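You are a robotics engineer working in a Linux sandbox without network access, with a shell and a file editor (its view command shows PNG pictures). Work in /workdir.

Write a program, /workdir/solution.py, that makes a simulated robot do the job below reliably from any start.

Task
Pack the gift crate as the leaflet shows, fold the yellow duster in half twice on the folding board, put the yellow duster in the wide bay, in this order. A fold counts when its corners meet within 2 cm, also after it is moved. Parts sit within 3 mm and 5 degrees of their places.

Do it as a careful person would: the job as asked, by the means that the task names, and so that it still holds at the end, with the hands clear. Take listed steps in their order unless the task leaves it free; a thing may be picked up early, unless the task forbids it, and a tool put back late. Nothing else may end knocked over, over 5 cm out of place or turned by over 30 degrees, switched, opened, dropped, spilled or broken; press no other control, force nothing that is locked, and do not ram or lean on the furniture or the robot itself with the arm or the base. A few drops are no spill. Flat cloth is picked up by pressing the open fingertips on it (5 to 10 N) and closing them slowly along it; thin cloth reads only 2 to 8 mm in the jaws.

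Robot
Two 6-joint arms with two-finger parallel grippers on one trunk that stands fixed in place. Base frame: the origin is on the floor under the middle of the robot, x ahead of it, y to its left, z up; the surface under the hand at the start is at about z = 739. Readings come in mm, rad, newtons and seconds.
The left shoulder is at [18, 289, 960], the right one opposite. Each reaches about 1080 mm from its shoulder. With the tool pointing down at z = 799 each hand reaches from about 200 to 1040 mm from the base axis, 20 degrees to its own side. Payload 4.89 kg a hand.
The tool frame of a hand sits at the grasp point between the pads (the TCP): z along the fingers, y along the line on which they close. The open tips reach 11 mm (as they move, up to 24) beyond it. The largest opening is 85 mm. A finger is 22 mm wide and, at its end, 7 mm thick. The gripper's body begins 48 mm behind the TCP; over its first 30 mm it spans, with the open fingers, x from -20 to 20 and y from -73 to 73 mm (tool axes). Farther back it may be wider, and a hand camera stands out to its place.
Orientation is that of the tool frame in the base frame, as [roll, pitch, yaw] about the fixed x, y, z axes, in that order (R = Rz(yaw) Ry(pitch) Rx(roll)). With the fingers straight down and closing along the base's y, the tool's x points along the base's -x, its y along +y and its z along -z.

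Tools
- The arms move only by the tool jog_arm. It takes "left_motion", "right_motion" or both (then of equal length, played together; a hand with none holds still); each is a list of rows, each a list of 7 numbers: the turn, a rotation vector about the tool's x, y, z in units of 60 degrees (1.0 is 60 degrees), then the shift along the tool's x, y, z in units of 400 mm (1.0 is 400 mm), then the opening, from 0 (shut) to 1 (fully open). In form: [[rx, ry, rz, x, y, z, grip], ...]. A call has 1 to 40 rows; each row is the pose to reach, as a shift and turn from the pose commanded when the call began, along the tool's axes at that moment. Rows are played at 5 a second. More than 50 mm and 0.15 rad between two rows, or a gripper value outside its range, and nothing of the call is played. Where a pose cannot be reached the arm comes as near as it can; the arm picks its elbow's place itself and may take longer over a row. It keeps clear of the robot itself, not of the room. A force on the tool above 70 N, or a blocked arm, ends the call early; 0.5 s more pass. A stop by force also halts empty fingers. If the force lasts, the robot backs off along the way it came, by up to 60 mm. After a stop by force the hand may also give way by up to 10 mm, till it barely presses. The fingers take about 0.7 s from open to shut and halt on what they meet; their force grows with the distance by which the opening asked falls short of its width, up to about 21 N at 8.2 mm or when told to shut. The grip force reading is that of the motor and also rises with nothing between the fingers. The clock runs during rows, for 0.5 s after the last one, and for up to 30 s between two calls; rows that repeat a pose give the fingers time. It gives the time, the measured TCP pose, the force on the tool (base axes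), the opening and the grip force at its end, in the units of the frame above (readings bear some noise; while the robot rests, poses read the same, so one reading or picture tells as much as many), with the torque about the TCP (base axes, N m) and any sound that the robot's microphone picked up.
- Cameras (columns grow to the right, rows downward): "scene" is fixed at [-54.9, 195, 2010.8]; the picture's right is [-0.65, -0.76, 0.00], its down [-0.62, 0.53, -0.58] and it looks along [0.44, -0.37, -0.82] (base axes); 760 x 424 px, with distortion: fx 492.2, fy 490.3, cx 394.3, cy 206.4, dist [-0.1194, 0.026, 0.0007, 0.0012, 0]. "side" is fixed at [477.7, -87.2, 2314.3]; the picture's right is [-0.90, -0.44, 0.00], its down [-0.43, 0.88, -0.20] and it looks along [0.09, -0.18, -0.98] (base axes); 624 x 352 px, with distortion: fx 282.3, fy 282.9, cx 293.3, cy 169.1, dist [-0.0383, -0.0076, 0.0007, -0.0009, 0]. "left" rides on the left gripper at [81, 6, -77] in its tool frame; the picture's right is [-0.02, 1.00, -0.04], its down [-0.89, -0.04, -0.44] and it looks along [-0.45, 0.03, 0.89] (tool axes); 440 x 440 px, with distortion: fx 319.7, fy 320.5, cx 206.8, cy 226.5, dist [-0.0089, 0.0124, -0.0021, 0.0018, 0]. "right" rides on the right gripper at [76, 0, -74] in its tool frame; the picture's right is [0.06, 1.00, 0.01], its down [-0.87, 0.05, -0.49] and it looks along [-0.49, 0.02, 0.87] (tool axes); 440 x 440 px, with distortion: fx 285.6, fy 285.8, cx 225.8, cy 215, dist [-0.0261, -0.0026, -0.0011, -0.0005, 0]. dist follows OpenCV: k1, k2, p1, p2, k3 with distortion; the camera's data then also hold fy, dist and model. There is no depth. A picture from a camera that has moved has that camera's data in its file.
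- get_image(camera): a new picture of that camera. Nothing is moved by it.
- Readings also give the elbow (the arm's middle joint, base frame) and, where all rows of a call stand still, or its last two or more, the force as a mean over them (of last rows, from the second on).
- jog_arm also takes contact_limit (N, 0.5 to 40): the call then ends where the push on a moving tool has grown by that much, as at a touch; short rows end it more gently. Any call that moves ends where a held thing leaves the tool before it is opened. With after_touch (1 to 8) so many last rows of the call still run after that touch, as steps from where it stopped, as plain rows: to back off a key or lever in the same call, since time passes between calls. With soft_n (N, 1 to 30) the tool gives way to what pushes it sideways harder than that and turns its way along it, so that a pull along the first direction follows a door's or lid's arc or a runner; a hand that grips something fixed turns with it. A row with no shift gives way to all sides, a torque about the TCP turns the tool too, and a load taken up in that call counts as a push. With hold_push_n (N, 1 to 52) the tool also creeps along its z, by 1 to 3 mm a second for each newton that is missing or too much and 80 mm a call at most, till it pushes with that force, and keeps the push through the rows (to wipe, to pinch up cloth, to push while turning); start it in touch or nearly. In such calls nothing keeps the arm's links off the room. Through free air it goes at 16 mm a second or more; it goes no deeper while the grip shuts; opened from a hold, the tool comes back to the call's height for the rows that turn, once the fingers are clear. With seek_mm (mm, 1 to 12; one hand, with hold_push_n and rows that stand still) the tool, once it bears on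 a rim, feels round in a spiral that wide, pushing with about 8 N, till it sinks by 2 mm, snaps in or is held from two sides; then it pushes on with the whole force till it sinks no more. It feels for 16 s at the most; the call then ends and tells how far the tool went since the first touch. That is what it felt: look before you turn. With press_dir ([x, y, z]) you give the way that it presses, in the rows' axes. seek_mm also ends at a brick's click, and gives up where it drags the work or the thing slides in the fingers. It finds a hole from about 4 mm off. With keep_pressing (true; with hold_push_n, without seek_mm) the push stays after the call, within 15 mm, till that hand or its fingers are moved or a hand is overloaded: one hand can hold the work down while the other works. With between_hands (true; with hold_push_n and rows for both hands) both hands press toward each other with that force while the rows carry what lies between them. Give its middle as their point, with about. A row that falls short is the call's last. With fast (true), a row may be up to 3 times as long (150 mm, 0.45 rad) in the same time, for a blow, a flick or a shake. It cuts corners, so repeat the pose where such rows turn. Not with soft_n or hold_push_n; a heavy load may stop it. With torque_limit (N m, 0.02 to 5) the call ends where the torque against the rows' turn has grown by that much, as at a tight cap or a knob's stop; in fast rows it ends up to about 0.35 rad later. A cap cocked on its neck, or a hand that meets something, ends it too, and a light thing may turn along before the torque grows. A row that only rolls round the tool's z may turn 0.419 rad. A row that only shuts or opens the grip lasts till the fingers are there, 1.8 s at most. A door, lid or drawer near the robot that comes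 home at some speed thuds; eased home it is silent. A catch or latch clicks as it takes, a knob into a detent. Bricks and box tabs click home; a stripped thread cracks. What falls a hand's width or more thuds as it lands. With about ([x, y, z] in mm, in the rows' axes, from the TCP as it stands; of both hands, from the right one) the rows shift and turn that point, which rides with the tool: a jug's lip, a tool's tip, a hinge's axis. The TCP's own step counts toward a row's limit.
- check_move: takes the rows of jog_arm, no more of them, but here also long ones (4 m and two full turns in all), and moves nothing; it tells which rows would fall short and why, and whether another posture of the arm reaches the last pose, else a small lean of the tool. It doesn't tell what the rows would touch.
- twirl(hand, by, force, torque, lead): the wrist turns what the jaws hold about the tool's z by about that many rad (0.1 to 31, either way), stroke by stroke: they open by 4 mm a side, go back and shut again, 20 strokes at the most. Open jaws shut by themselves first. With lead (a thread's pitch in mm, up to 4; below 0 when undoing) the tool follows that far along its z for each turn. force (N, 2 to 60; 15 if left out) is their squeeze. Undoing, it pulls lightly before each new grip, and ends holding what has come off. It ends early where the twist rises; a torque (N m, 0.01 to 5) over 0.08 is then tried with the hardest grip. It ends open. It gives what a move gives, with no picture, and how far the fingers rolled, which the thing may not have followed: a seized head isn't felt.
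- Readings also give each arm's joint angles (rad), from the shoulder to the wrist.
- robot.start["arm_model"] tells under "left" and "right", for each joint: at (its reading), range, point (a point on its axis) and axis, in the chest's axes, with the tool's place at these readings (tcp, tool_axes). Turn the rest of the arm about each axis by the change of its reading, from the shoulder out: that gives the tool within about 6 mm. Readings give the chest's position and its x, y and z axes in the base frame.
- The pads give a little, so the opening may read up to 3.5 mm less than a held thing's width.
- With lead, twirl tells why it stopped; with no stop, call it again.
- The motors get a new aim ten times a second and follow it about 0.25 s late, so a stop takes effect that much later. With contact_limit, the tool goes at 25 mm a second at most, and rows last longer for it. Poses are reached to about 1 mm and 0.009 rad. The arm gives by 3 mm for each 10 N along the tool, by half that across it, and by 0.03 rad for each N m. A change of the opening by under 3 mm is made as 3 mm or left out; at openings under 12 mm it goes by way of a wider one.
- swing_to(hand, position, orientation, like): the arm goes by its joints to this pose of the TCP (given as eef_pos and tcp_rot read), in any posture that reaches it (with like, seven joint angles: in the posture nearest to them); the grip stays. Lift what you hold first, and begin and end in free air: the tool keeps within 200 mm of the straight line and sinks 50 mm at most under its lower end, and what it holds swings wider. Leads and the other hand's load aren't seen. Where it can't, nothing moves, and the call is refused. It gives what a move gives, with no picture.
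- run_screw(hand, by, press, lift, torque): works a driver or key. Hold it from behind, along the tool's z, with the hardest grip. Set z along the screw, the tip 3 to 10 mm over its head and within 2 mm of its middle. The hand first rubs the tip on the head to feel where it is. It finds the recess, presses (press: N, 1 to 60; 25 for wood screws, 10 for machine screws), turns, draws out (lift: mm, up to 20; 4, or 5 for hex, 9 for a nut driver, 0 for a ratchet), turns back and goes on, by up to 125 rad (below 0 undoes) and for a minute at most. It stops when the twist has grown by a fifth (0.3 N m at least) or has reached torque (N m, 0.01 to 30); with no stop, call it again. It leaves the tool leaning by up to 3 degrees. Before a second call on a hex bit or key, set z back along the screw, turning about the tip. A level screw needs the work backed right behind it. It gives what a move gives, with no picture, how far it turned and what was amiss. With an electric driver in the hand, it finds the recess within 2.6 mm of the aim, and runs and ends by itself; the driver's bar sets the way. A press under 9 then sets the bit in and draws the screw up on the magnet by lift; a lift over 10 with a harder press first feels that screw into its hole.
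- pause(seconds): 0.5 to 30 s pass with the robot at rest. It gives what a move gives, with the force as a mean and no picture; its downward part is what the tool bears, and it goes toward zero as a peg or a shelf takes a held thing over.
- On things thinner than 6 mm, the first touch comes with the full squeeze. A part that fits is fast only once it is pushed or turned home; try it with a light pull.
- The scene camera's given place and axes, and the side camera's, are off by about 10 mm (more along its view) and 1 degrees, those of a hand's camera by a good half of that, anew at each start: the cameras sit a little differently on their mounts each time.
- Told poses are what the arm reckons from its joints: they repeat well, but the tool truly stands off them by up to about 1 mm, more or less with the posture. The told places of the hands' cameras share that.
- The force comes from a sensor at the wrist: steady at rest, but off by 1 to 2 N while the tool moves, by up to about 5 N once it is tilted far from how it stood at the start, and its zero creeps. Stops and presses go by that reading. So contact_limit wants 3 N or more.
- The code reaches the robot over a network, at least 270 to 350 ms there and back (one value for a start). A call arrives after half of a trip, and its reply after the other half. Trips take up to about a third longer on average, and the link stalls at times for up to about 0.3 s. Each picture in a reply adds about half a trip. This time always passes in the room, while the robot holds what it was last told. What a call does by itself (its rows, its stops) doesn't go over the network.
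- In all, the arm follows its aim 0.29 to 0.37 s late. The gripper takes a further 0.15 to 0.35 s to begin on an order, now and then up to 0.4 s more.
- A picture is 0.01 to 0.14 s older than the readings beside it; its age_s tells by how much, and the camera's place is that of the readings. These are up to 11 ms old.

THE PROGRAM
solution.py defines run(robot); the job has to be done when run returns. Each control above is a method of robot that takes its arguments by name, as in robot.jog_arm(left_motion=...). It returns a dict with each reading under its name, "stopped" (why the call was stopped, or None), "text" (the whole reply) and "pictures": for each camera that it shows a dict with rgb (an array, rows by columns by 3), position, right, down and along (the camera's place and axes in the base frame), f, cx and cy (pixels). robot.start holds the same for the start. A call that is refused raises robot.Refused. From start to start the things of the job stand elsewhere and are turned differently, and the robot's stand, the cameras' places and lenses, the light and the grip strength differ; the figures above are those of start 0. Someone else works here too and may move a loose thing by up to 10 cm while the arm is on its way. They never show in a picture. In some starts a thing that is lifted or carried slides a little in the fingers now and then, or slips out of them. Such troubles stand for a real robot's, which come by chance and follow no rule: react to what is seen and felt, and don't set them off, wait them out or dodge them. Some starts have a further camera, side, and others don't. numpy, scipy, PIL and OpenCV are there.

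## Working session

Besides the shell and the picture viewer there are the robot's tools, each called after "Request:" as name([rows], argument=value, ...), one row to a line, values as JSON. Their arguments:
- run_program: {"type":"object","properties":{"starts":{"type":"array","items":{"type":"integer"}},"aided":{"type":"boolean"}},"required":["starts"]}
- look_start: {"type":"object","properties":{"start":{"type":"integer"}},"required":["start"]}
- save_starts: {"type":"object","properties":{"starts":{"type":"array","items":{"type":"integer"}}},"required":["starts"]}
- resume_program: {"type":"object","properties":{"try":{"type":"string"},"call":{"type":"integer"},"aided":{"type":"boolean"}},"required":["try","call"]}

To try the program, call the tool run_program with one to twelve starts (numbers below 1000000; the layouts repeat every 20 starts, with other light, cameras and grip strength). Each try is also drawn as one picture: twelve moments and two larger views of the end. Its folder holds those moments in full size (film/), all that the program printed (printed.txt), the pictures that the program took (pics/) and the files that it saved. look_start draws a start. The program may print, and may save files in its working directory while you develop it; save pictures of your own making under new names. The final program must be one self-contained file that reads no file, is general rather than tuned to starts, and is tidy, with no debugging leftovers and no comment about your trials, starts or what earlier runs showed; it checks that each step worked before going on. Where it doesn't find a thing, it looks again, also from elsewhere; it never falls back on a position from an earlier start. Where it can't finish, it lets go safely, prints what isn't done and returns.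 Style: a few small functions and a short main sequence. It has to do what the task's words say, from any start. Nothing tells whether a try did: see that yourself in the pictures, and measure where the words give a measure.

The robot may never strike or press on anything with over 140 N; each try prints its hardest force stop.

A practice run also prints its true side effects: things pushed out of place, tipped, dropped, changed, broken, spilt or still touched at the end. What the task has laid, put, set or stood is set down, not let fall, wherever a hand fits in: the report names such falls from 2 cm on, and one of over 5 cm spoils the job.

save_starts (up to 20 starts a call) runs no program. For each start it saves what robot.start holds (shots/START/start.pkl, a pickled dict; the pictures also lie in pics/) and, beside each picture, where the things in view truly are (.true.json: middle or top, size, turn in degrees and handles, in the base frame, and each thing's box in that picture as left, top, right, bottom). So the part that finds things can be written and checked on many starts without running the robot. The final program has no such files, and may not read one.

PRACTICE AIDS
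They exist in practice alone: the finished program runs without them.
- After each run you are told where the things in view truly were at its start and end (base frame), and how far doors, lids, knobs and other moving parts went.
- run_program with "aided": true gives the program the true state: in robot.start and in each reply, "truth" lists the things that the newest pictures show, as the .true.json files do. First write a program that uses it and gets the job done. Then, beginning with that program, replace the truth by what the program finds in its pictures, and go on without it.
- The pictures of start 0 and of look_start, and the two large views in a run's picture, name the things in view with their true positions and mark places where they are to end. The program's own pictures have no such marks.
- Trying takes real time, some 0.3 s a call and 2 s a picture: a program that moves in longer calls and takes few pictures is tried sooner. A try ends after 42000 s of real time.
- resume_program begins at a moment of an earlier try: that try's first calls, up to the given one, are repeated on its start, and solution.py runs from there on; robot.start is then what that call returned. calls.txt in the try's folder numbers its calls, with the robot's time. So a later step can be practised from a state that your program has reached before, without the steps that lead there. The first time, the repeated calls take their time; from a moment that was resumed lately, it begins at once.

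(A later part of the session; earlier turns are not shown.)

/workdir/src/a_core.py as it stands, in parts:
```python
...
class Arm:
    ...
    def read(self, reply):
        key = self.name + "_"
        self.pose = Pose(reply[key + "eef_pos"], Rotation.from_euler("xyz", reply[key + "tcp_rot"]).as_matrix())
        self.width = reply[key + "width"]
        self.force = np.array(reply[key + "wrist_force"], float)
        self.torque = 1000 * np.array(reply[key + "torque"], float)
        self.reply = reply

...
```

```bash
cd /workdir && cat src/g_clothsee.py src/h_cloth.py
```

```text
# ---------------------------------------------------------------- seeing the duster

DUSTER = 262.0  # about the length of its sides
FIRM_HALF = BOARD_HALF - 13  # a fingertip chatters on the board's very edge


def toward(degrees):
    return heading(degrees * DEG)[:2]


def table_front(picture, table):
    """The x of the table's front edge: the first line on the way out from the board."""
    xs = np.arange(-175, -250, -0.5)
    tone, clear = picture.sample(table(sheet(xs, np.arange(-150, 200))))
    step = np.median(np.abs(np.gradient(cv2.blur(tone, (15, 1)), axis=0)).sum(-1) * clear, axis=1)
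    first = (step > 0.3 * step.max()).argmax()
    return xs[first + step[first:first + 8].argmax()]


def yellowness(picture, points):
    """At a grid of points: 1 where the picture shows the duster's colour, -1 where another, 0 where it has no view."""
    tone, clear = picture.sample(points)
    red, blue = np.moveaxis(chroma(cv2.GaussianBlur(tone, (0, 0), 1) - picture.owner.grey), -1, 0)
    return np.where((red - 0.3 * blue > 0.13) & (blue < -0.25), 1, -1) * clear


class Cloth:
    """The duster's outline from above, in table axes, with the tightest box round it and its corners."""

    def __init__(self, picture, table, hidden=()):
        points = sheet(np.arange(-280, 280), np.arange(-260, 340), BOARD_TOP + 3)
        yellow = yellowness(picture, table(points)) > 0
        for box in hidden:
            yellow &= ~box.hides(table(points), picture.pose.p)
        labels, count = ndimage.label(ndimage.binary_opening(yellow, iterations=2))
        on_board = np.abs(points[..., :2]).max(-1) < BOARD_HALF
        sizes = ndimage.sum(on_board, labels, np.arange(1, count + 1))
        if not count or sizes.max() < 1000:
            raise Failed("the duster is not to be seen on the folding board")
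        self.mask = ndimage.binary_fill_holes(labels == 1 + sizes.argmax())
        self.points, self.depth = points[..., :2], ndimage.distance_transform_edt(self.mask)
        self.area, self.centre = self.mask.sum(), self.points[self.mask].mean(0)
        trace = max(cv2.findContours(np.uint8(self.mask), cv2.RETR_EXTERNAL, cv2.CHAIN_APPROX_NONE)[0], key=len)
        self.outline = ndimage.gaussian_filter1d(self.points[trace[:, 0, 1], trace[:, 0, 0]], 2, axis=0, mode="wrap")
        middle, size, angle = cv2.minAreaRect(np.float32(self.outline))
        self.middle, self.yaw = np.array(middle), 10 + wrap(angle - 10, 90)
        self.size = np.roll(size, round((angle - self.yaw) / 90))
        self.fill = self.area / self.size.prod()
        self.corners = np.array([self.tip(self.yaw + angle) for angle in (45, 135, 225, 315)])
        self.sides = np.linalg.norm(self.corners - np.roll(self.corners, -1, 0), axis=1)
        self.bulge = self.area / max(cv2.contourArea(np.float32(self.corners)), 1)

    def tip(self, direction):
        """The point that juts out most that way."""
        jut = self.outline - (np.roll(self.outline, 20, 0) + np.roll(self.outline, -20, 0)) / 2
        return self.outline[((self.outline + 1.5 * jut) @ toward(direction)).argmax()]

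    def along_edge(self, corner, distance, direction):
        """Of the outline's points at this distance from a corner, the one that lies farthest that way."""
        miss = np.abs(np.linalg.norm(self.outline - corner, axis=1) - distance)
        return self.outline[(self.outline @ toward(direction) - 20 * miss).argmax()]

    def extent(self, place, direction):
        """How far the outline lies out that way, on the line through the place."""
        aside = np.abs((self.outline - place) @ toward(direction + 90))
        return (self.outline[aside < aside.min() + 5] @ toward(direction)).max()

    def far_corner(self, side):
        """Where the far edge meets the left one (side 1) or the right one (-1); the tip itself may be curled."""
        tip = self.corners[0 if side > 0 else 3]
        flank = side * self.extent(tip - [15, 0], 90 * side)
        return np.array([self.extent(tip - [0, 15 * side], 0), (tip[1] + flank) / 2])

    def drift(self, picture, table, side):
        """How far along x a new picture shows the far edge to have shifted on that side."""
        edge = [[self.extent([0, y], 0), y, BOARD_TOP + 2] for y in self.far_corner(side)[1] - side * np.arange(20, 110)]
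        shifts = np.arange(-30, 31)
        seen = yellowness(picture, table(sheet(shifts, [0]) + edge))
        return shifts[np.cumsum(seen[:, seen.all(0)][:, :30].sum(1) - 0.1 * np.sign(shifts)).argmax()]

    def foothold(self, target, yaw=0, bite=0, margin=9):
        """The place nearest to the target where both fingertips stand well on the cloth and on the board."""
        firm = (self.depth >= margin) & (np.abs(self.points).max(-1) < FIRM_HALF)
        finger = np.round(toward(yaw + 90) * bite / 2).astype(int)
        places = self.points[firm & np.roll(firm, finger, (0, 1)) & np.roll(firm, -finger, (0, 1))]
        if not len(places):
            raise Failed("the duster offers the fingertips no place on the board")
        return places[np.linalg.norm(places - target, axis=1).argmin()]

    def midline(self, direction):
        """The ends of the line that halves the cloth and runs about that way; in a strip it is the long one."""
        middles = (self.corners + np.roll(self.corners, -1, 0)) / 2
        lines = middles - np.roll(middles, 2, 0)
        lengths = np.linalg.norm(lines, axis=1)
        first = (unit(lines) @ toward(direction) * (lengths > 0.7 * lengths.max())).argmax()
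        return middles[first], middles[first - 2]


# ---------------------------------------------------------------- handling cloth

def see_duster(bench, place=(0, 0)):
    bench.park(bench.right)
    bench.left.move(bench.left.pose, opening=FULL_OPENING)
    return Cloth(bench.view(bench.left, [*place, 0], 400, 0, 0), bench.table, [bench.crate.bulk()])


def over_board(bench, place, height=0, yaw=0):
    """An upright frame this high over the folding board; the place and the yaw, in degrees, are in table axes."""
    return bench.table @ level([*place, BOARD_TOP + height], yaw * DEG)


def fingertips(pitch):
    """The tool's pose with its shut fingertips standing on the origin, tipped forward by so many degrees."""
    pose = tool([0, 0, 0], 0, pitch * DEG)
    return pose + -pose.R @ [np.clip(pitch / 2, -8, 8), 0, tip_reach(0)]


def steady_pitch(bench, places):
    """An upright hand chatters when it presses close to its own shoulder, so there it leans away from it."""
    farthest = np.linalg.norm(np.array(places) - bench.table.local(bench.left.base)[:2], axis=1).max()
    return np.interp(farthest, [680, 870], [-33, 0])


def tip_load(arm):
    """The upward force on the fingertips, and by how much the one on the tool's +y side bears more than the other."""
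    torque = arm.torque - np.cross(arm.pose.R[:, 2] * tip_reach(arm.opening), arm.force)
    return np.array([arm.force[2], torque @ np.cross(arm.pose.R[:, 1], UP) / (arm.opening / 2 + 4)])


def press(grips, push):
    """Set the fingertips down and load them evenly, to about this many newtons a hand."""
    move({arm: [pose + 8 * UP] * 4 for arm, pose in grips.items()}, step=20)
    free = {arm: tip_load(arm) for arm in grips}
    goals = {arm: pose + UP * (tip_reach(arm.opening) - tip_reach(0) + 1 - 0.25 * push) for arm, pose in grips.items()}
    for _ in range(8):
        move({arm: [pose] * 4 for arm, pose in goals.items()}, step=5)
        lack = {arm: ([push, 0] + free[arm] - tip_load(arm)) * [1, arm.opening > 20] for arm in grips}
        if all((np.abs(v) < [1.5 + 0.12 * push, 1 + 0.15 * push]).all() for v in lack.values()):
            break
        for arm, (force, lean) in lack.items():
            tip = arm.pose([0, 0, tip_reach(arm.opening)])
            roll = turn(np.cross(arm.pose.R[:, 1], UP) * np.clip(-0.022 * lean / push, -0.03, 0.03))
            goals[arm] = Pose(tip, roll) @ (arm.pose + -tip) + -UP * np.clip(0.33 * force, -4, 5)
    note("  load", _, *[(tip_load(arm) - free[arm]).round() for arm in grips])


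def insist(goals, opening=None, step=12):
    """A move that goes on when a fold of the cloth drops off the fingers."""
    for _ in range(3):
        stopped = move(goals, opening, step)
        if not stopped or "left the tool" not in stopped:
            return


def approach(bench, arm, pose, opening):
    way = bench.route(arm, arm.pose, pose, 115 if bench.parked(arm) else 30)
    if way is None or arm.move(*way, opening=opening, step=BRISK + 0.01):
        raise Failed(f"the {arm.name} hand does not get to the duster")


def within_reach(arm, pose):
    """The pose, leant about its fingertips toward the arm's shoulder or away from it, as far as is needed."""
    tip = pose([0, 0, tip_reach(0)])
    axis = unit(np.cross(tip - arm.base, UP)) * np.sign(np.linalg.norm(tip - arm.base) - 600)
    for angle in np.arange(0, 56) * DEG:
        leant = Pose(tip, turn(axis * angle)) @ (pose + -tip)
        if arm.reaches(leant) and arm.posture(leant)[1] > 200:
            return leant
    raise Failed(f"the work lies out of the {arm.name} hand's reach")


# ---------------------------------------------------------------- spreading the duster

def slide(bench, stages, opening, push):
    """Press the left fingertips on the cloth and slide it through stages of place and yaw."""
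    arm, hand = bench.left, fingertips(steady_pitch(bench, [place for place, _ in stages]))
    start, *way = (over_board(bench, place, 0, yaw) @ hand for place, yaw in stages)
    approach(bench, arm, start + 38 * UP, opening)
    press({arm: start}, push)
    sunk = arm.pose.p - start.p
    for pose in way:
        insist({arm: [pose + sunk]})
    insist({arm: [arm.pose + 40 * UP]}, step=20)
    return see_duster(bench, np.multiply(stages[-1][0], [0.45, 0.35]) - [25, 0])


def pull(bench, cloth, place, *way, twist=0):
    """Draw the cloth along a way by a place on its edge; press further in if it does not follow."""
    yaws = np.linspace(-twist / 2, twist / 2, 1 + len(way))
    for margin in (12, 20, 28):
        start, before = cloth.foothold(place, margin=margin), cloth
        cloth = slide(bench, list(zip((start, *way), yaws)), 0, 6)
        if np.linalg.norm(cloth.centre - before.centre) > 0.15 * np.linalg.norm(way[-1] - start) - 10:
            break
    return cloth


def draw_out(bench, cloth):
    """Pull the heap by its left side toward the front, so that this edge trails out straight."""
    near_half = cloth.outline[cloth.outline[:, 0] < cloth.centre[0] + 10]
    cloth = pull(bench, cloth, near_half[(near_half @ toward(92)).argmax()], [-FIRM_HALF, 135])
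    return pull(bench, cloth, cloth.along_edge(cloth.tip(135), 70, 60), [-FIRM_HALF, 140])


def quarter_turn(bench, cloth):
    """Bring the left edge round to the far side and pull it straight."""
    cloth = pull(bench, cloth, cloth.along_edge(cloth.tip(135), 175, 70), [100, 120], [135, 60], [125, -70])
    return pull(bench, cloth, cloth.tip(70), [125, 138])


def dangle(bench, cloth, y):
    """Hold the far side and pay the rest out over the table's edge, where it falls open; then draw it back."""
    corner = cloth.tip(50)
    along = unit(cloth.along_edge(corner, 170, -20) - corner)
    yaw = bearing(along) / DEG + 90
    place = cloth.foothold(corner + 132 * along - 48 * toward(yaw), yaw, 88)
    return slide(bench, [(place, yaw), ([0, y], 0), ([-FIRM_HALF, y], -2), ([-60, y], -2), ([45, y], 0)], 80, 14)


def is_flat(cloth):
    """Whether all its sides are at full length; the near one is wavy where it hangs over the board's edge."""
    return (cloth.sides + [0, 10, 0, 0]).min() > 0.935 * max(*cloth.sides, DUSTER) and cloth.bulge < 1.09


def spread(bench, cloth, y):
    if cloth.area < 45000:
        cloth = draw_out(bench, cloth)
    for turned in (True, False, True, False, True, True, False):
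        cloth = dangle(bench, quarter_turn(bench, cloth) if turned else cloth, np.clip(y, 5, 35))
        note("ROUND", *gaps())
        if is_flat(cloth):
            break
    return dangle(bench, cloth, y) if abs(cloth.centre[1] - y) > 22 else cloth
```

```bash
cd /workdir && cat t_by.py; cat t_c.py; cat t_q.py; ls runs | sed 's/_.*//' | uniq -c | tail -15 | tr '\n' ' '
```

```text
# python3 t_by.py SCALE COLS run:func:i,j ...
from dev import *
exec(use('a_','b_','c_'))
ims=[]
for a in sys.argv[3:]:
    pat,fn,idx=a.split(':')
    for d in sorted(glob.glob('runs/'+pat)):
        L=[(p,l) for p,l in looks(globals(),d) if not fn or fn in l['by']]
        for i in idx.split(','):
            p,l=min(L,key=lambda v:abs(v[1]['t']-float(i[1:]))) if i[0]=='t' else L[int(i)]
            im=p.rgb.copy(); cv2.putText(im,f'{d.split("start")[1]} t{l["t"]:.0f} {l["arm"][0]}',(2,22),0,.8,(0,255,255),2); ims.append(im)
sc=float(sys.argv[1]); save('v/a.png',cv2.resize(tile(ims,int(sys.argv[2])),None,fx=sc,fy=sc,interpolation=cv2.INTER_AREA))
# python3 t_c.py RUN...  : largest corner gap through the carry
import sys,glob,re,ast
for r in sys.argv[1:]:
    for d in sorted(glob.glob(f'runs/{r}_start*'),key=lambda s:int(s.split('start')[1])):
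        try: t=open(d+'/notes.txt').read()
        except: continue
        if ' c ' not in t: continue
        t=t[t.rfind('FOLD2')-5:] if 'FOLD2' in t else t
        out=[]
        for l in t.split('\n'):
            m=re.search(r'(FOLD2|took|c|END|offer)\S* ([\d.]+ )?(\[\d[^\]]*\])',l)
            if m: out.append(('' if m[1]=='c' else m[1][0]+':')+str(max(ast.literal_eval(m[3]))))
            m=re.search(r'hold (.*)',l)
            if m: out.append('('+m[1]+')')
        print(d[5:].replace('_start','_'),' '.join(out))
import sys,glob,re,ast,numpy as np
def C(l): return np.array(ast.literal_eval(l[l.rindex('[['):]))
for r in sys.argv[1:]:
  for d in sorted(glob.glob(f'runs/{r}_start*')):
    L=open(d+'/notes.txt').read().split('\n')
    i1=[i for i,l in enumerate(L) if 'FOLD1' in l]; i2=[i for i,l in enumerate(L) if 'FOLD2' in l]
    if not i1: continue
    c0=C([l for l in L[:i1[0]] if ' over ' in l][-1]); c1=C(L[i1[0]])
    far=sorted(np.argsort(-c0[:,0])[:2],key=lambda k:c0[k,1]); near=sorted(np.argsort(c0[:,0])[:2],key=lambda k:c0[k,1])
    f=lambda v:'%4d%4d'%tuple(v[:2])
    cl=C([l for l in L[:i1[0]] if ' p 1 ' in l][-1])
    o=d[5:].replace('_start','_').ljust(8)+'held R'+f(cl[near[0]]-cl[far[0]])+' L'+f(cl[near[1]]-cl[far[1]])+' | F1 R'+f(c1[near[0]]-c1[far[0]])+' L'+f(c1[near[1]]-c1[far[1]])
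    if i2:
        c0=C([l for l in L[:i2[0]] if ' over ' in l][-1]); c2=C(L[i2[0]]); k=int(c0[far[1],0]>c0[far[0],0])
        b,bt,t,tt=far[k],near[k],near[1-k],far[1-k]
        o+=' | pre'+f(c0[bt]-c0[b])+f(c0[t]-c0[tt])+' | F2 layers'+f(c2[bt]-c2[b])+','+f(c2[t]-c2[b])+','+f(c2[tt]-c2[b])+' '+[l for l in L[:i2[0]] if ' hold ' in l][-1].split()[2][0]
    print(o)
     12 069      12 070      10 071      12 072      12 073      12 074       3 075      12 076      12 077       8 078      12 079       6 080      12 081       1 082      12 083 
```

```bash
cd /workdir; python3 t_c.py 077 079 081 083 | awk '{split($1,a,"_"); printf "%d %s %s %s\n", a[2]%20, $1, $2, $NF}' | sort -n | awk '{k=$1; s[k]=s[k]" | "$2" "$3" "$4} END{for(i=0;i<20;i++) print i, s[i]}'; grep -l FAILED runs/07[79]*/notes.txt runs/08[13]*/notes.txt
```

```text
0  | 077_140 F:10 E:9 | 079_160 F:9 E:14 | 083_180 F:11 E:12
1  | 077_141 F:15 E:33 | 079_141 F:13 E:21 | 083_181 F:11 E:9
2  | 077_142 F:16 E:11 | 081_162 F:9 E:13 | 083_182 F:7 E:10
3  | 079_143 F:9 E:7 | 083_183 F:7 E:11
4  | 077_144 F:16 E:21 | 079_164 F:11 E:18 | 083_184 F:11 E:11
5  | 077_145 F:11 E:5 | 079_165 F:7 E:8 | 083_185 F:14 E:14
6  | 077_146 F:21 E:17 | 079_166 F:12 E:7 | 083_186 F:13 E:8
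7  | 077_147 F:20 E:23 | 079_147 F:6 E:7 | 083_187 F:6 E:4
8  | 077_148 F:18 E:22 | 079_168 F:22 E:21 | 081_188 F:11 E:15
9  | 083_149 F:31 E:39 | 083_189 F:10 E:35
10  | 077_150 F:16 E:15 | 079_170 F:12 E:9
11  | 077_151 F:18 E:9 | 083_171 F:9 E:7
12  | 081_172 F:9 E:9
13  | 081_173 F:10 E:6
14  | 081_174 F:7 E:5
15  | 081_175 F:13 E:6
16  | 079_156 F:8 E:7 | 081_176 F:13 E:14
17  | 081_177 F:9 E:13
18  | 081_178 F:12 E:11
19  | 081_179 F:8 E:4
runs/077_start141/notes.txt
runs/083_start176/notes.txt
```

```bash
cd /workdir && sed -n '/FLAT/,$p' runs/083_start189/notes.txt | grep -v -E '!!|load' | cut -c1-200
```

```text
1023 FLAT True -205.0 40
1042   see 0.97 [273. 269.] 1.059 -2 [255 261 246 256]
1042 over [20. 23.] [253, 262, 258, 255, 368, 359] [[37, -95, 5], [-215, -85, -13], [-216, 173, -5], [46, 161, 6]]
1056 hold right -55 45 30 56 10
1067 took 1.6 [253, 262, 258, 255, 368, 358] [[37, -95, 5], [-216, -84, 11], [-216, 173, -5], [46, 161, 6]]
1075 hold left 143 45 0 56 -27
1085 took 1.3 [244, 262, 255, 255, 367, 352] [[38, -95, 5], [-206, -85, 25], [-216, 170, 12], [46, 161, 6]]
1091 p 0.2 [1.6, 1.3] [214, 223, 254, 255, 340, 332] [[38, -95, 5], [-168, -87, 65], [-168, 168, 68], [46, 161, 6]]
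1094 p 0.53 [1.6, 1.3] [177, 185, 256, 256, 318, 309] [[41, -96, 5], [-88, -90, 127], [-94, 166, 128], [46, 161, 6]]
1096 p 0.6 [1.6, 1.3] [162, 166, 255, 255, 307, 300] [[42, -96, 5], [-72, -91, 121], [-75, 164, 121], [46, 160, 6]]
1098 p 0.8 [1.6, 1.3] [99, 106, 255, 255, 278, 272] [[43, -96, 5], [-20, -94, 82], [-28, 162, 83], [46, 160, 6]]
1100 p 0.95 [1.6, 1.3] [54, 58, 254, 255, 263, 259] [[43, -96, 5], [13, -94, 50], [9, 161, 51], [46, 160, 6]]
1102 p 1 [1.6, 1.3] [29, 29, 253, 258, 259, 257] [[46, -97, 5], [26, -94, 27], [20, 160, 27], [41, 162, 6]]
1102 AIM [([22.0, -64.7], [31.0, -64.7]), ([11.5, 133.2], [11.5, 133.2])]
1105 p 0.8 [1.6, 1.3] [98, 103, 255, 258, 280, 271] [[46, -97, 5], [-15, -93, 82], [-28, 163, 83], [41, 162, 6]]
1107 p 0.95 [1.6, 1.3] [51, 57, 256, 259, 266, 261] [[46, -98, 5], [22, -95, 51], [6, 161, 52], [41, 162, 6]]
1109 p 1 [1.6, 1.3] [25, 29, 255, 261, 261, 258] [[50, -98, 6], [35, -94, 27], [18, 160, 29], [36, 163, 6]]
1109 AIM [([31.0, -64.7], [33.0, -64.7]), ([11.5, 133.2], [9.5, 133.2])]
1111 p 1 [1.6, 1.3] [25, 28, 255, 261, 261, 259] [[53, -98, 6], [38, -95, 26], [16, 160, 28], [35, 164, 6]]
1116 p 1.09 [15.7, 16.3] [7, 9, 261, 261, 263, 260] [[53, -98, 5], [47, -96, 9], [26, 165, 6], [35, 164, 5]]
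1118 p 1.05 [15.7, 16.3] [7, 9, 261, 261, 263, 260] [[53, -98, 5], [47, -96, 9], [26, 165, 6], [35, 164, 5]]
1127   see 0.51 [135. 273.] 1.059 5 [129 266 124 257]
1135 pat [7, 9, 260, 261, 263, 259] [[53, -98, 5], [47, -95, 9], [26, 165, 6], [35, 164, 6]]
1142 pat [7, 9, 261, 261, 264, 259] [[53, -98, 5], [47, -95, 9], [26, 166, 6], [35, 164, 5]]
1146   see 0.51 [134. 274.] 1.063 5 [128 267 124 258]
1146 FOLD1 [7, 9, 261, 261, 264, 259] [[53, -98, 5], [47, -95, 9], [26, 166, 6], [35, 164, 5]]
1146 fold2 left 80
1167   see 0.51 [273. 134.] 1.081 -35 [251 126 268 121]
1167 turn [9, 8, 259, 258, 261, 256] [[184, 58, 2], [180, 55, 9], [-33, 204, 1], [-25, 208, 0]]
1186   see 0.51 [275. 134.] 1.067 -11 [262 125 268 123]
1186 turn [8, 9, 263, 263, 267, 259] [[129, 98, 5], [124, 93, 9], [-134, 145, 6], [-128, 153, 5]]
1205   see 0.51 [275. 134.] 1.073 1 [265 122 268 124]
1205 turn [7, 9, 262, 264, 267, 259] [[147, 141, 5], [143, 135, 8], [-120, 131, 6], [-117, 139, 5]]
1223   see 0.51 [275. 134.] 1.076 -1 [261 127 268 118]
1223 turn [7, 10, 262, 262, 267, 258] [[122, 138, 5], [117, 133, 8], [-145, 137, 6], [-141, 146, 5]]
1244   see 0.51 [272. 134.] 1.063 0 [253 125 265 125]
1244 over [20.] [8, 10, 259, 260, 264, 256] [[41, 141, 5], [37, 135, 8], [-223, 133, -6], [-219, 142, -5]]
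1249 hold left 88 55 15 56 -1
1260 took 1.9 [8, 8, 256, 259, 261, 254] [[41, 141, 5], [37, 135, 8], [-219, 133, 16], [-218, 140, 11]]
1265 p 0.2 [1.9] [8, 6, 218, 223, 223, 218] [[41, 141, 5], [37, 135, 8], [-173, 133, 69], [-174, 139, 67]]
1268 p 0.53 [1.9] [7, 6, 179, 184, 184, 179] [[41, 141, 5], [38, 135, 8], [-94, 134, 131], [-94, 140, 130]]
1270 p 0.6 [1.9] [7, 6, 160, 164, 164, 159] [[41, 141, 5], [38, 135, 8], [-73, 135, 124], [-73, 141, 123]]
1272 p 0.8 [1.9] [7, 6, 98, 102, 103, 98] [[41, 141, 5], [38, 135, 8], [-24, 135, 85], [-25, 141, 84]]
1274 p 0.95 [1.9] [7, 6, 53, 56, 57, 53] [[41, 141, 5], [39, 135, 8], [9, 135, 52], [8, 141, 51]]
1276 p 1 [1.9] [7, 6, 26, 30, 31, 27] [[41, 141, 5], [39, 135, 8], [21, 135, 28], [21, 141, 28]]
1276 AIM [([14.1, 90.1], [17.1, 90.1])]
1278 p 1 [1.9] [7, 5, 24, 28, 29, 24] [[41, 141, 5], [39, 135, 8], [24, 135, 28], [24, 140, 27]]
1282 p 1.09 [16.0] [6, 8, 3, 10, 9, 9] [[41, 141, 5], [39, 136, 6], [36, 134, 8], [31, 141, 8]]
1284 p 1.05 [16.0] [6, 8, 3, 10, 9, 9] [[41, 141, 5], [39, 136, 6], [36, 134, 8], [31, 141, 8]]
1290   see 0.27 [135. 138.] 1.073 0 [126 133 130 125]
1298 pat [6, 8, 3, 10, 9, 9] [[41, 141, 5], [39, 136, 6], [36, 134, 8], [31, 141, 8]]
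1302   see 0.27 [135. 138.] 1.078 0 [126 133 130 126]
1302 FOLD2 [6, 8, 3, 10, 9, 9] [[41, 141, 5], [39, 136, 6], [36, 134, 8], [31, 141, 8]]
1325   see 0.26 [132. 138.] 1.088 1 [121 133 126 125]
1336 hold right -70 25 15 40 81
1346 took 2.4 [6, 12, 2, 12, 5, 13] [[-96, -12, 5], [-98, -18, 6], [-98, -17, 8], [-107, -8, 8]]
1349 c 2.4 [7, 18, 2, 17, 5, 17] [[-122, -12, 5], [-124, -18, 7], [-123, -17, 8], [-138, -7, 8]]
1351 c 2.4 [6, 18, 3, 17, 4, 18] [[-142, -15, 5], [-142, -21, 7], [-142, -18, 8], [-159, -13, 8]]
1353 c 2.4 [5, 18, 3, 17, 4, 19] [[-163, -23, 5], [-161, -29, 6], [-161, -26, 8], [-180, -26, 7]]
1355 c 2.4 [7, 19, 3, 17, 5, 19] [[-181, -38, 1], [-176, -44, 3], [-177, -40, 4], [-195, -48, 3]]
1357 c 2.4 [6, 20, 3, 17, 5, 19] [[-189, -56, 0], [-184, -58, 2], [-185, -56, 3], [-200, -70, 3]]
1359 c 2.4 [7, 19, 4, 17, 6, 19] [[-190, -74, 0], [-183, -74, 4], [-187, -72, 5], [-196, -89, 6]]
1361 c 2.4 [7, 18, 4, 14, 5, 18] [[-175, -81, 5], [-168, -79, 7], [-172, -78, 8], [-176, -95, 7]]
1363 c 2.4 [7, 17, 4, 14, 4, 18] [[-135, -107, 5], [-128, -105, 7], [-132, -104, 8], [-138, -120, 6]]
1365 c 2.4 [7, 29, 5, 25, 5, 30] [[-121, -111, 5], [-114, -110, 7], [-119, -107, 8], [-131, -134, 6]]
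1367 c 2.4 [5, 35, 5, 29, 7, 34] [[-118, -135, 5], [-114, -131, 5], [-119, -128, 6], [-130, -159, 17]]
1369 c 2.4 [10, 32, 5, 35, 15, 34] [[-116, -171, 39], [-120, -170, 49], [-125, -171, 51], [-137, -200, 43]]
1370 c 2.4 [3, 32, 6, 36, 9, 34] [[-105, -189, 14], [-106, -191, 16], [-112, -190, 19], [-127, -217, 6]]
1372 c 2.4 [1, 32, 6, 34, 7, 34] [[-102, -202, 6], [-103, -202, 7], [-109, -200, 8], [-126, -227, 6]]
1383 BAY 1.22
1383 END [2, 34, 5, 34, 7, 35] [[-102, -203, 6], [-104, -201, 7], [-108, -199, 8], [-126, -228, 6]]
```

```bash
cd /workdir && cat > t_k2.py <<'E'
import sys,glob,re,ast,numpy as np
def C(l): return np.array(ast.literal_eval(l[l.rindex('[['):]))
for r in sys.argv[1:]:
  for d in sorted(glob.glob(f'runs/{r}_start*')):
    L=open(d+'/notes.txt').read().split('\n')
    i1=[i for i,l in enumerate(L) if 'FOLD1' in l]; i2=[i for i,l in enumerate(L) if 'FOLD2' in l]
    if not i2 or not any('END [' in l for l in L): continue
    c0=C([l for l in L[:i1[0]] if ' over ' in l][-1])
    far=sorted(np.argsort(-c0[:,0])[:2],key=lambda k:c0[k,1]); near=sorted(np.argsort(c0[:,0])[:2],key=lambda k:c0[k,1])
    c0=C([l for l in L[:i2[0]] if ' over ' in l][-1]); k=int(c0[far[1],0]>c0[far[0],0])
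    b,bt,t,tt=far[k],near[k],near[1-k],far[1-k]
    M=L[i2[0]:]; cs=[l for l in M if ' c ' in l]; tk=[l for l in M if ' took ' in l][-1]
    S=[C(M[0]),C(tk),C(cs[0])]
    o=d[5:].replace('_start','_')+' '+' '.join([l for l in M if ' hold ' in l][-1].split()[4:7]).ljust(9)+' w'+tk.split()[2]+' x%d'%S[1][b,0]+' dy%d'%(S[1][b,1]-int([l for l in M if ' hold ' in l][-1].split()[3]))
    for k in (bt,t,tt): o+=' |'+''.join('%4d'%(s[k,0]-s[b,0]) for s in S)
    o+=' | top-bot '+' '.join('%2d'%np.linalg.norm((C(l)[tt]-C(l)[b])[:2]) for l in cs[3::3][:2]+cs[7:]+[l for l in M if 'END' in l])
    print(o)
E
python3 t_k2.py 077 079 081 083
```

```text
077_140 25 0 56   w2.9 x-100 dy63 |  -7  -6  -6 |   3   4   4 |  -1  -1   0 | top-bot  5  5  8  9 20  4  3  4  3
077_141 25 0 56   w2.7 x-92 dy63 |   3   3   2 |  -8  -8 -17 |  -9 -10 -20 | top-bot 21 19 23 25 20 30 31 30 31
077_142 15 0 36   w2.8 x-98 dy62 |  -4  -4  -5 |   5   4   4 |  -7  -7  -6 | top-bot  7  6  5  3  7  4  2  1  2
077_144 15 0 40   w2.3 x-100 dy61 |  -5  -1   0 |   8  10  18 |  -7 -11   0 | top-bot 15 15 12 15  2 12 12  8  8
077_145 25 15 40  w2.9 x-102 dy59 |  -2  -3  -3 |   9   6   6 |   5   2   2 | top-bot  2  2  5  5 10  2  3  2  2
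077_146 25 15 48  w3.2 x-99 dy65 |  -2  -1   0 |   1   2   4 |  -2   1   3 | top-bot  8  8 10 13 14 14 10 10  8
077_147 25 0 56   w2.7 x-99 dy65 |   4   4   5 |  -2  -2  -1 |  -2  -2  -2 | top-bot  0  1  1  7 12  5  4  5  6
077_148 25 15 40  w3.3 x-104 dy52 |   4   4   3 |   4   2   1 |   6   4   5 | top-bot 15 16 18 21 23 20 20 19 19
077_150 15 15 48  w2.9 x-104 dy51 |  -1  -1  -3 |   4   1   0 |   0  -1  -3 | top-bot 17 16 16 15 15 15 15 13 15
077_151 0 0 48    w2.4 x-112 dy67 |  -3  -3  -3 |  15  13  14 |  10   6   5 | top-bot 11 12 12 15 16  4  6  5  6
079_141 25 0 56   w4.1 x-99 dy70 |  -3  -3  -3 |  -1   0   6 |  -1  -7   0 | top-bot 23 22 23 26 30 27 25 21 21
079_143 25 15 40  w2.8 x-99 dy63 |  -4  -4  -3 |   3   3   4 |  -2  -2   0 | top-bot  3 12 13 11 18  5  5  6  5
079_147 25 0 56   w3.1 x-97 dy65 |  -5  -5  -5 |   0   1   3 |  -4  -3   0 | top-bot  4  5  5  6  9  4  5  6  1
079_156 0 0 48    w3.0 x-100 dy58 |  -4  -3  -3 |   0   1   1 |   2   0   1 | top-bot  3  4  4  8 23  5  6  7  2
079_160 25 0 56   w2.8 x-101 dy56 |   7   8   7 |   2   3   3 |   2   2   4 | top-bot  8  8  9 10 13 12 12 16 14
079_164 15 0 40   w2.9 x-104 dy60 |   7   8   8 |   1   2   3 |   3   5   3 | top-bot 10 13 13 15 18 15 15 18 15
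079_165 25 15 40  w2.8 x-104 dy66 |   7   7   7 |   4   5   5 |   7   8   8 | top-bot  9 10 10  7  9  9  7  8  7
079_166 25 15 48  w2.9 x-105 dy69 |  -2  -1  -2 |   8   8   8 |   4   5   4 | top-bot 10 11 11 11 12  5  5  3  2
079_168 25 15 40  w2.9 x-95 dy71 |  -4  -4  -4 |  -5  -6 -15 |  -7 -13 -21 | top-bot 23 21 22 10 12 22 22 20 20
079_170 15 0 40   w3.2 x-100 dy66 |  -3  -3  -2 |   3   4   3 |   2   1   2 | top-bot  8 10  9 10 14  8  8  8  7
081_162 15 0 40   w2.8 x-99 dy59 |   7   6   7 |  -2   1   1 |  -1   4   4 | top-bot  8  9 10 12 12 11 12 14 13
081_172 25 15 40  w2.9 x-98 dy60 |  -5  -4  -5 |   3   2   3 |  -3  -3  -2 | top-bot  1  0  1  4 15  7  4  5  5
081_173 25 0 48   w3.2 x-93 dy51 |  -7  -6  -6 |  -4  -2  -2 |  -7  -7  -5 | top-bot 10  9  9  8  7  2  5  6  6
081_174 25 15 48  w3.6 x-103 dy66 |  -4  -4  -5 |   3   3   2 |  -1  -2  -2 | top-bot  2  1  2  7 17  3  2  3  4
081_175 25 15 48  w2.8 x-102 dy59 |  -6  -5  -5 |   8   8   8 |   1   1   1 | top-bot  1  2  3  3 10  6  4  4  5
081_176 0 0 48    w2.9 x-94 dy57 |  -3  -2  -3 |   4   4   4 |  -4  -6  -6 | top-bot  8  7  7  4 16 25  6  6  7
081_177 25 0 48   w2.4 x-95 dy60 |  -6  -5  -4 |   3   3   4 |  -6  -5  -3 | top-bot  4  3  2  2  5 15 10 12 13
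081_178 25 15 40  w2.9 x-98 dy63 |  -3  -2  -3 |   3   5   4 |  -5  -4  -4 | top-bot  5  2  2  1 20  3  2  3  3
081_179 25 0 56   w3.1 x-99 dy56 |  -2  -3  -3 |   3   2   2 |  -4  -5  -4 | top-bot  3  3  3  2  4  5  1  1  2
081_188 25 15 40  w3.5 x-100 dy59 |   3   2   2 |   1   1   1 |  -2  -3  -3 | top-bot  7  7  6  9 12 15 14 15 15
083_149 25 0 40   w13.2 x-96 dy43 |  -2  -2  -3 | -14 -16 -17 | -15 -19 -20 | top-bot 32 34 40 38 36 34 42 38 38
083_171 0 0 48    w2.7 x-102 dy58 |  -2  -3  -2 |   7   6   6 |   2   1   1 | top-bot  1  3  3  6  9  5  6  7  7
083_180 25 0 56   w3.1 x-99 dy61 |  -3  -3  -4 |   5   5   4 |  -4  -5  -4 | top-bot  4  3  2  4 10  2  4  5  5
083_181 25 0 56   w3.0 x-103 dy64 |  -3  -4  -3 |   8   7   7 |   6   4   5 | top-bot  5  7  5 13 20  5  5  5  5
083_182 15 0 40   w2.8 x-100 dy61 |  -3  -2  -2 |  -2  -1  -1 |  -2  -2  -2 | top-bot  3  2  1  1 11 11  5  6  7
083_183 25 15 40  w3.4 x-104 dy67 |   7   7   8 |   1   2   2 |   0   0   1 | top-bot  2  5  7  7  7 11  7  8  8
083_184 15 0 40   w2.8 x-93 dy56 |  -1  -1  -2 |   5   4   4 |  -6  -7  -7 | top-bot  7  3  4  3 13 10 10 10 11
083_185 25 15 40  w3.6 x-101 dy62 |   4   6   7 |  -9  -9  -7 |  -4  -3  -1 | top-bot  8  8 10 13 12 11 10 11 12
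083_186 25 15 48  w2.8 x-103 dy65 |  -4  -4  -4 |   9   8   8 |   5   4   3 | top-bot  3  4  5  8 17  1  2  3  3
083_187 25 0 56   w3.1 x-99 dy62 |  -4  -4  -3 |  -2  -3  -2 |  -4  -5  -3 | top-bot  4  3  3  2  5  2  3  3  1
083_189 25 15 40  w2.4 x-96 dy58 |  -2  -2  -2 |  -5  -2  -1 | -10 -11 -16 | top-bot 17 14 13 25 26 35 35 34 34
```

```bash
cd /workdir && cat t_r.py | head -20; for d in runs/083_start*; do echo $d $(grep -c ROUND $d/notes.txt) $(sed -n '/PLACES/,/FLAT/p' $d/notes.txt | grep ' see ' | awk '{printf "%s ", $3}'); done; for d in runs/081_start*; do echo $d $(grep -c ROUND $d/notes.txt) $(sed -n '/PLACES/,/FLAT/p' $d/notes.txt | grep ' see ' | awk '{printf "%s ", $3}'| cut -c1-130); done
```

```text
import sys,glob,re,pickle
from solution import *
for pat in sys.argv[1:]:
  for r in sorted(glob.glob('runs/'+pat)):
    N=open(r+'/notes.txt').read().split('\n'); q=pickle.load(open(r+'/state.pkl','rb')); T=level(q['table'][:3],q['table'][3]); C=Pose(*q['crate'][:2]); s=q['crate'][2]
    print(r[5:],'wall',T.local(C(np.array([[-151,88,0],[151,88,0]])*s))[:,:2].round().tolist()); n=0
    for l in N:
        if '  see' in l: see=l; n+=1
        elif 'ROUND' in l:
            w=re.findall(r'-?[\d.]+',see); print('   ',w[0],'T' if n>2 else ' ',w[1],'b',w[4],'y',w[5],' '.join(w[6:])); n=0
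        elif re.search('FLAT|ROLLED|PUT BACK|ON END|FOLD1',l): print('   ',l[:45]); n=0
runs/083_start149 3 0.38 0.57 0.69 0.63 0.69 0.89 0.9 0.87 0.89 0.92
runs/083_start171 1 0.35 0.59 0.69 0.6 0.72 0.93
runs/083_start176 2 0.31 0.52 0.62 0.59 0.63 0.88 0.91
runs/083_start180 1 0.32 0.59 0.61 0.68 0.7 0.96
runs/083_start181 1 0.32 0.51 0.64 0.6 0.73 0.94
runs/083_start182 1 0.34 0.61 0.68 0.68 0.76 0.95
runs/083_start183 2 0.31 0.68 0.72 0.57 0.69 0.92
runs/083_start184 5 0.31 0.68 0.78 0.8 0.87 0.92 0.96
runs/083_start185 2 0.31 0.5 0.66 0.57 0.69 0.92
runs/083_start186 1 0.31 0.69 0.68 0.66 0.73 0.95
runs/083_start187 1 0.37 0.67 0.86 0.79 0.87 0.98
runs/083_start189 2 0.38 0.59 0.7 0.59 0.77 0.95 1.0
runs/081_start149 3 0.38 0.57 0.66 0.59 0.69 0.9
runs/081_start162 3 0.34 0.68 0.79 0.72 0.81 0.95 0.95
runs/081_start171 35 0.35 0.59 0.72 0.55 0.72 0.9 0.95 0.76 0.92 0.83 0.86 0.58 0.77 0.94 0.78 0.86 0.88 0.86
runs/081_start172 8 0.29 0.63 0.73 0.71 0.76 0.96 0.97 0.89 0.98 0.92 0.91 0.64 0.86 0.96 0.84 0.98 0.88 0.94
runs/081_start173 1 0.37 0.58 0.73 0.65 0.81 0.96
runs/081_start174 1 0.33 0.74 0.74 0.6 0.71 0.97
runs/081_start175 2 0.34 0.56 0.68 0.57 0.73 0.93 0.96
runs/081_start176 15 0.31 0.57 0.67 0.68 0.7 0.89 0.93 0.88 0.96 0.85 0.91 0.62 0.84 0.96 0.86 0.91 0.85 0.83 0.83
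runs/081_start177 2 0.35 0.51 0.65 0.57 0.68 0.95 0.96
runs/081_start178 7 0.32 0.44 0.37 0.7 0.68 0.72 0.83 0.52 0.75 0.88 0.94 0.89 0.96 0.85 0.68 0.95 0.97 1.0
runs/081_start179 2 0.35 0.58 0.74 0.5 0.74 0.95 0.96
runs/081_start188 4 0.34 0.67 0.76 0.62 0.73 0.84 0.88 0.66 0.8 0.91 0.96
```

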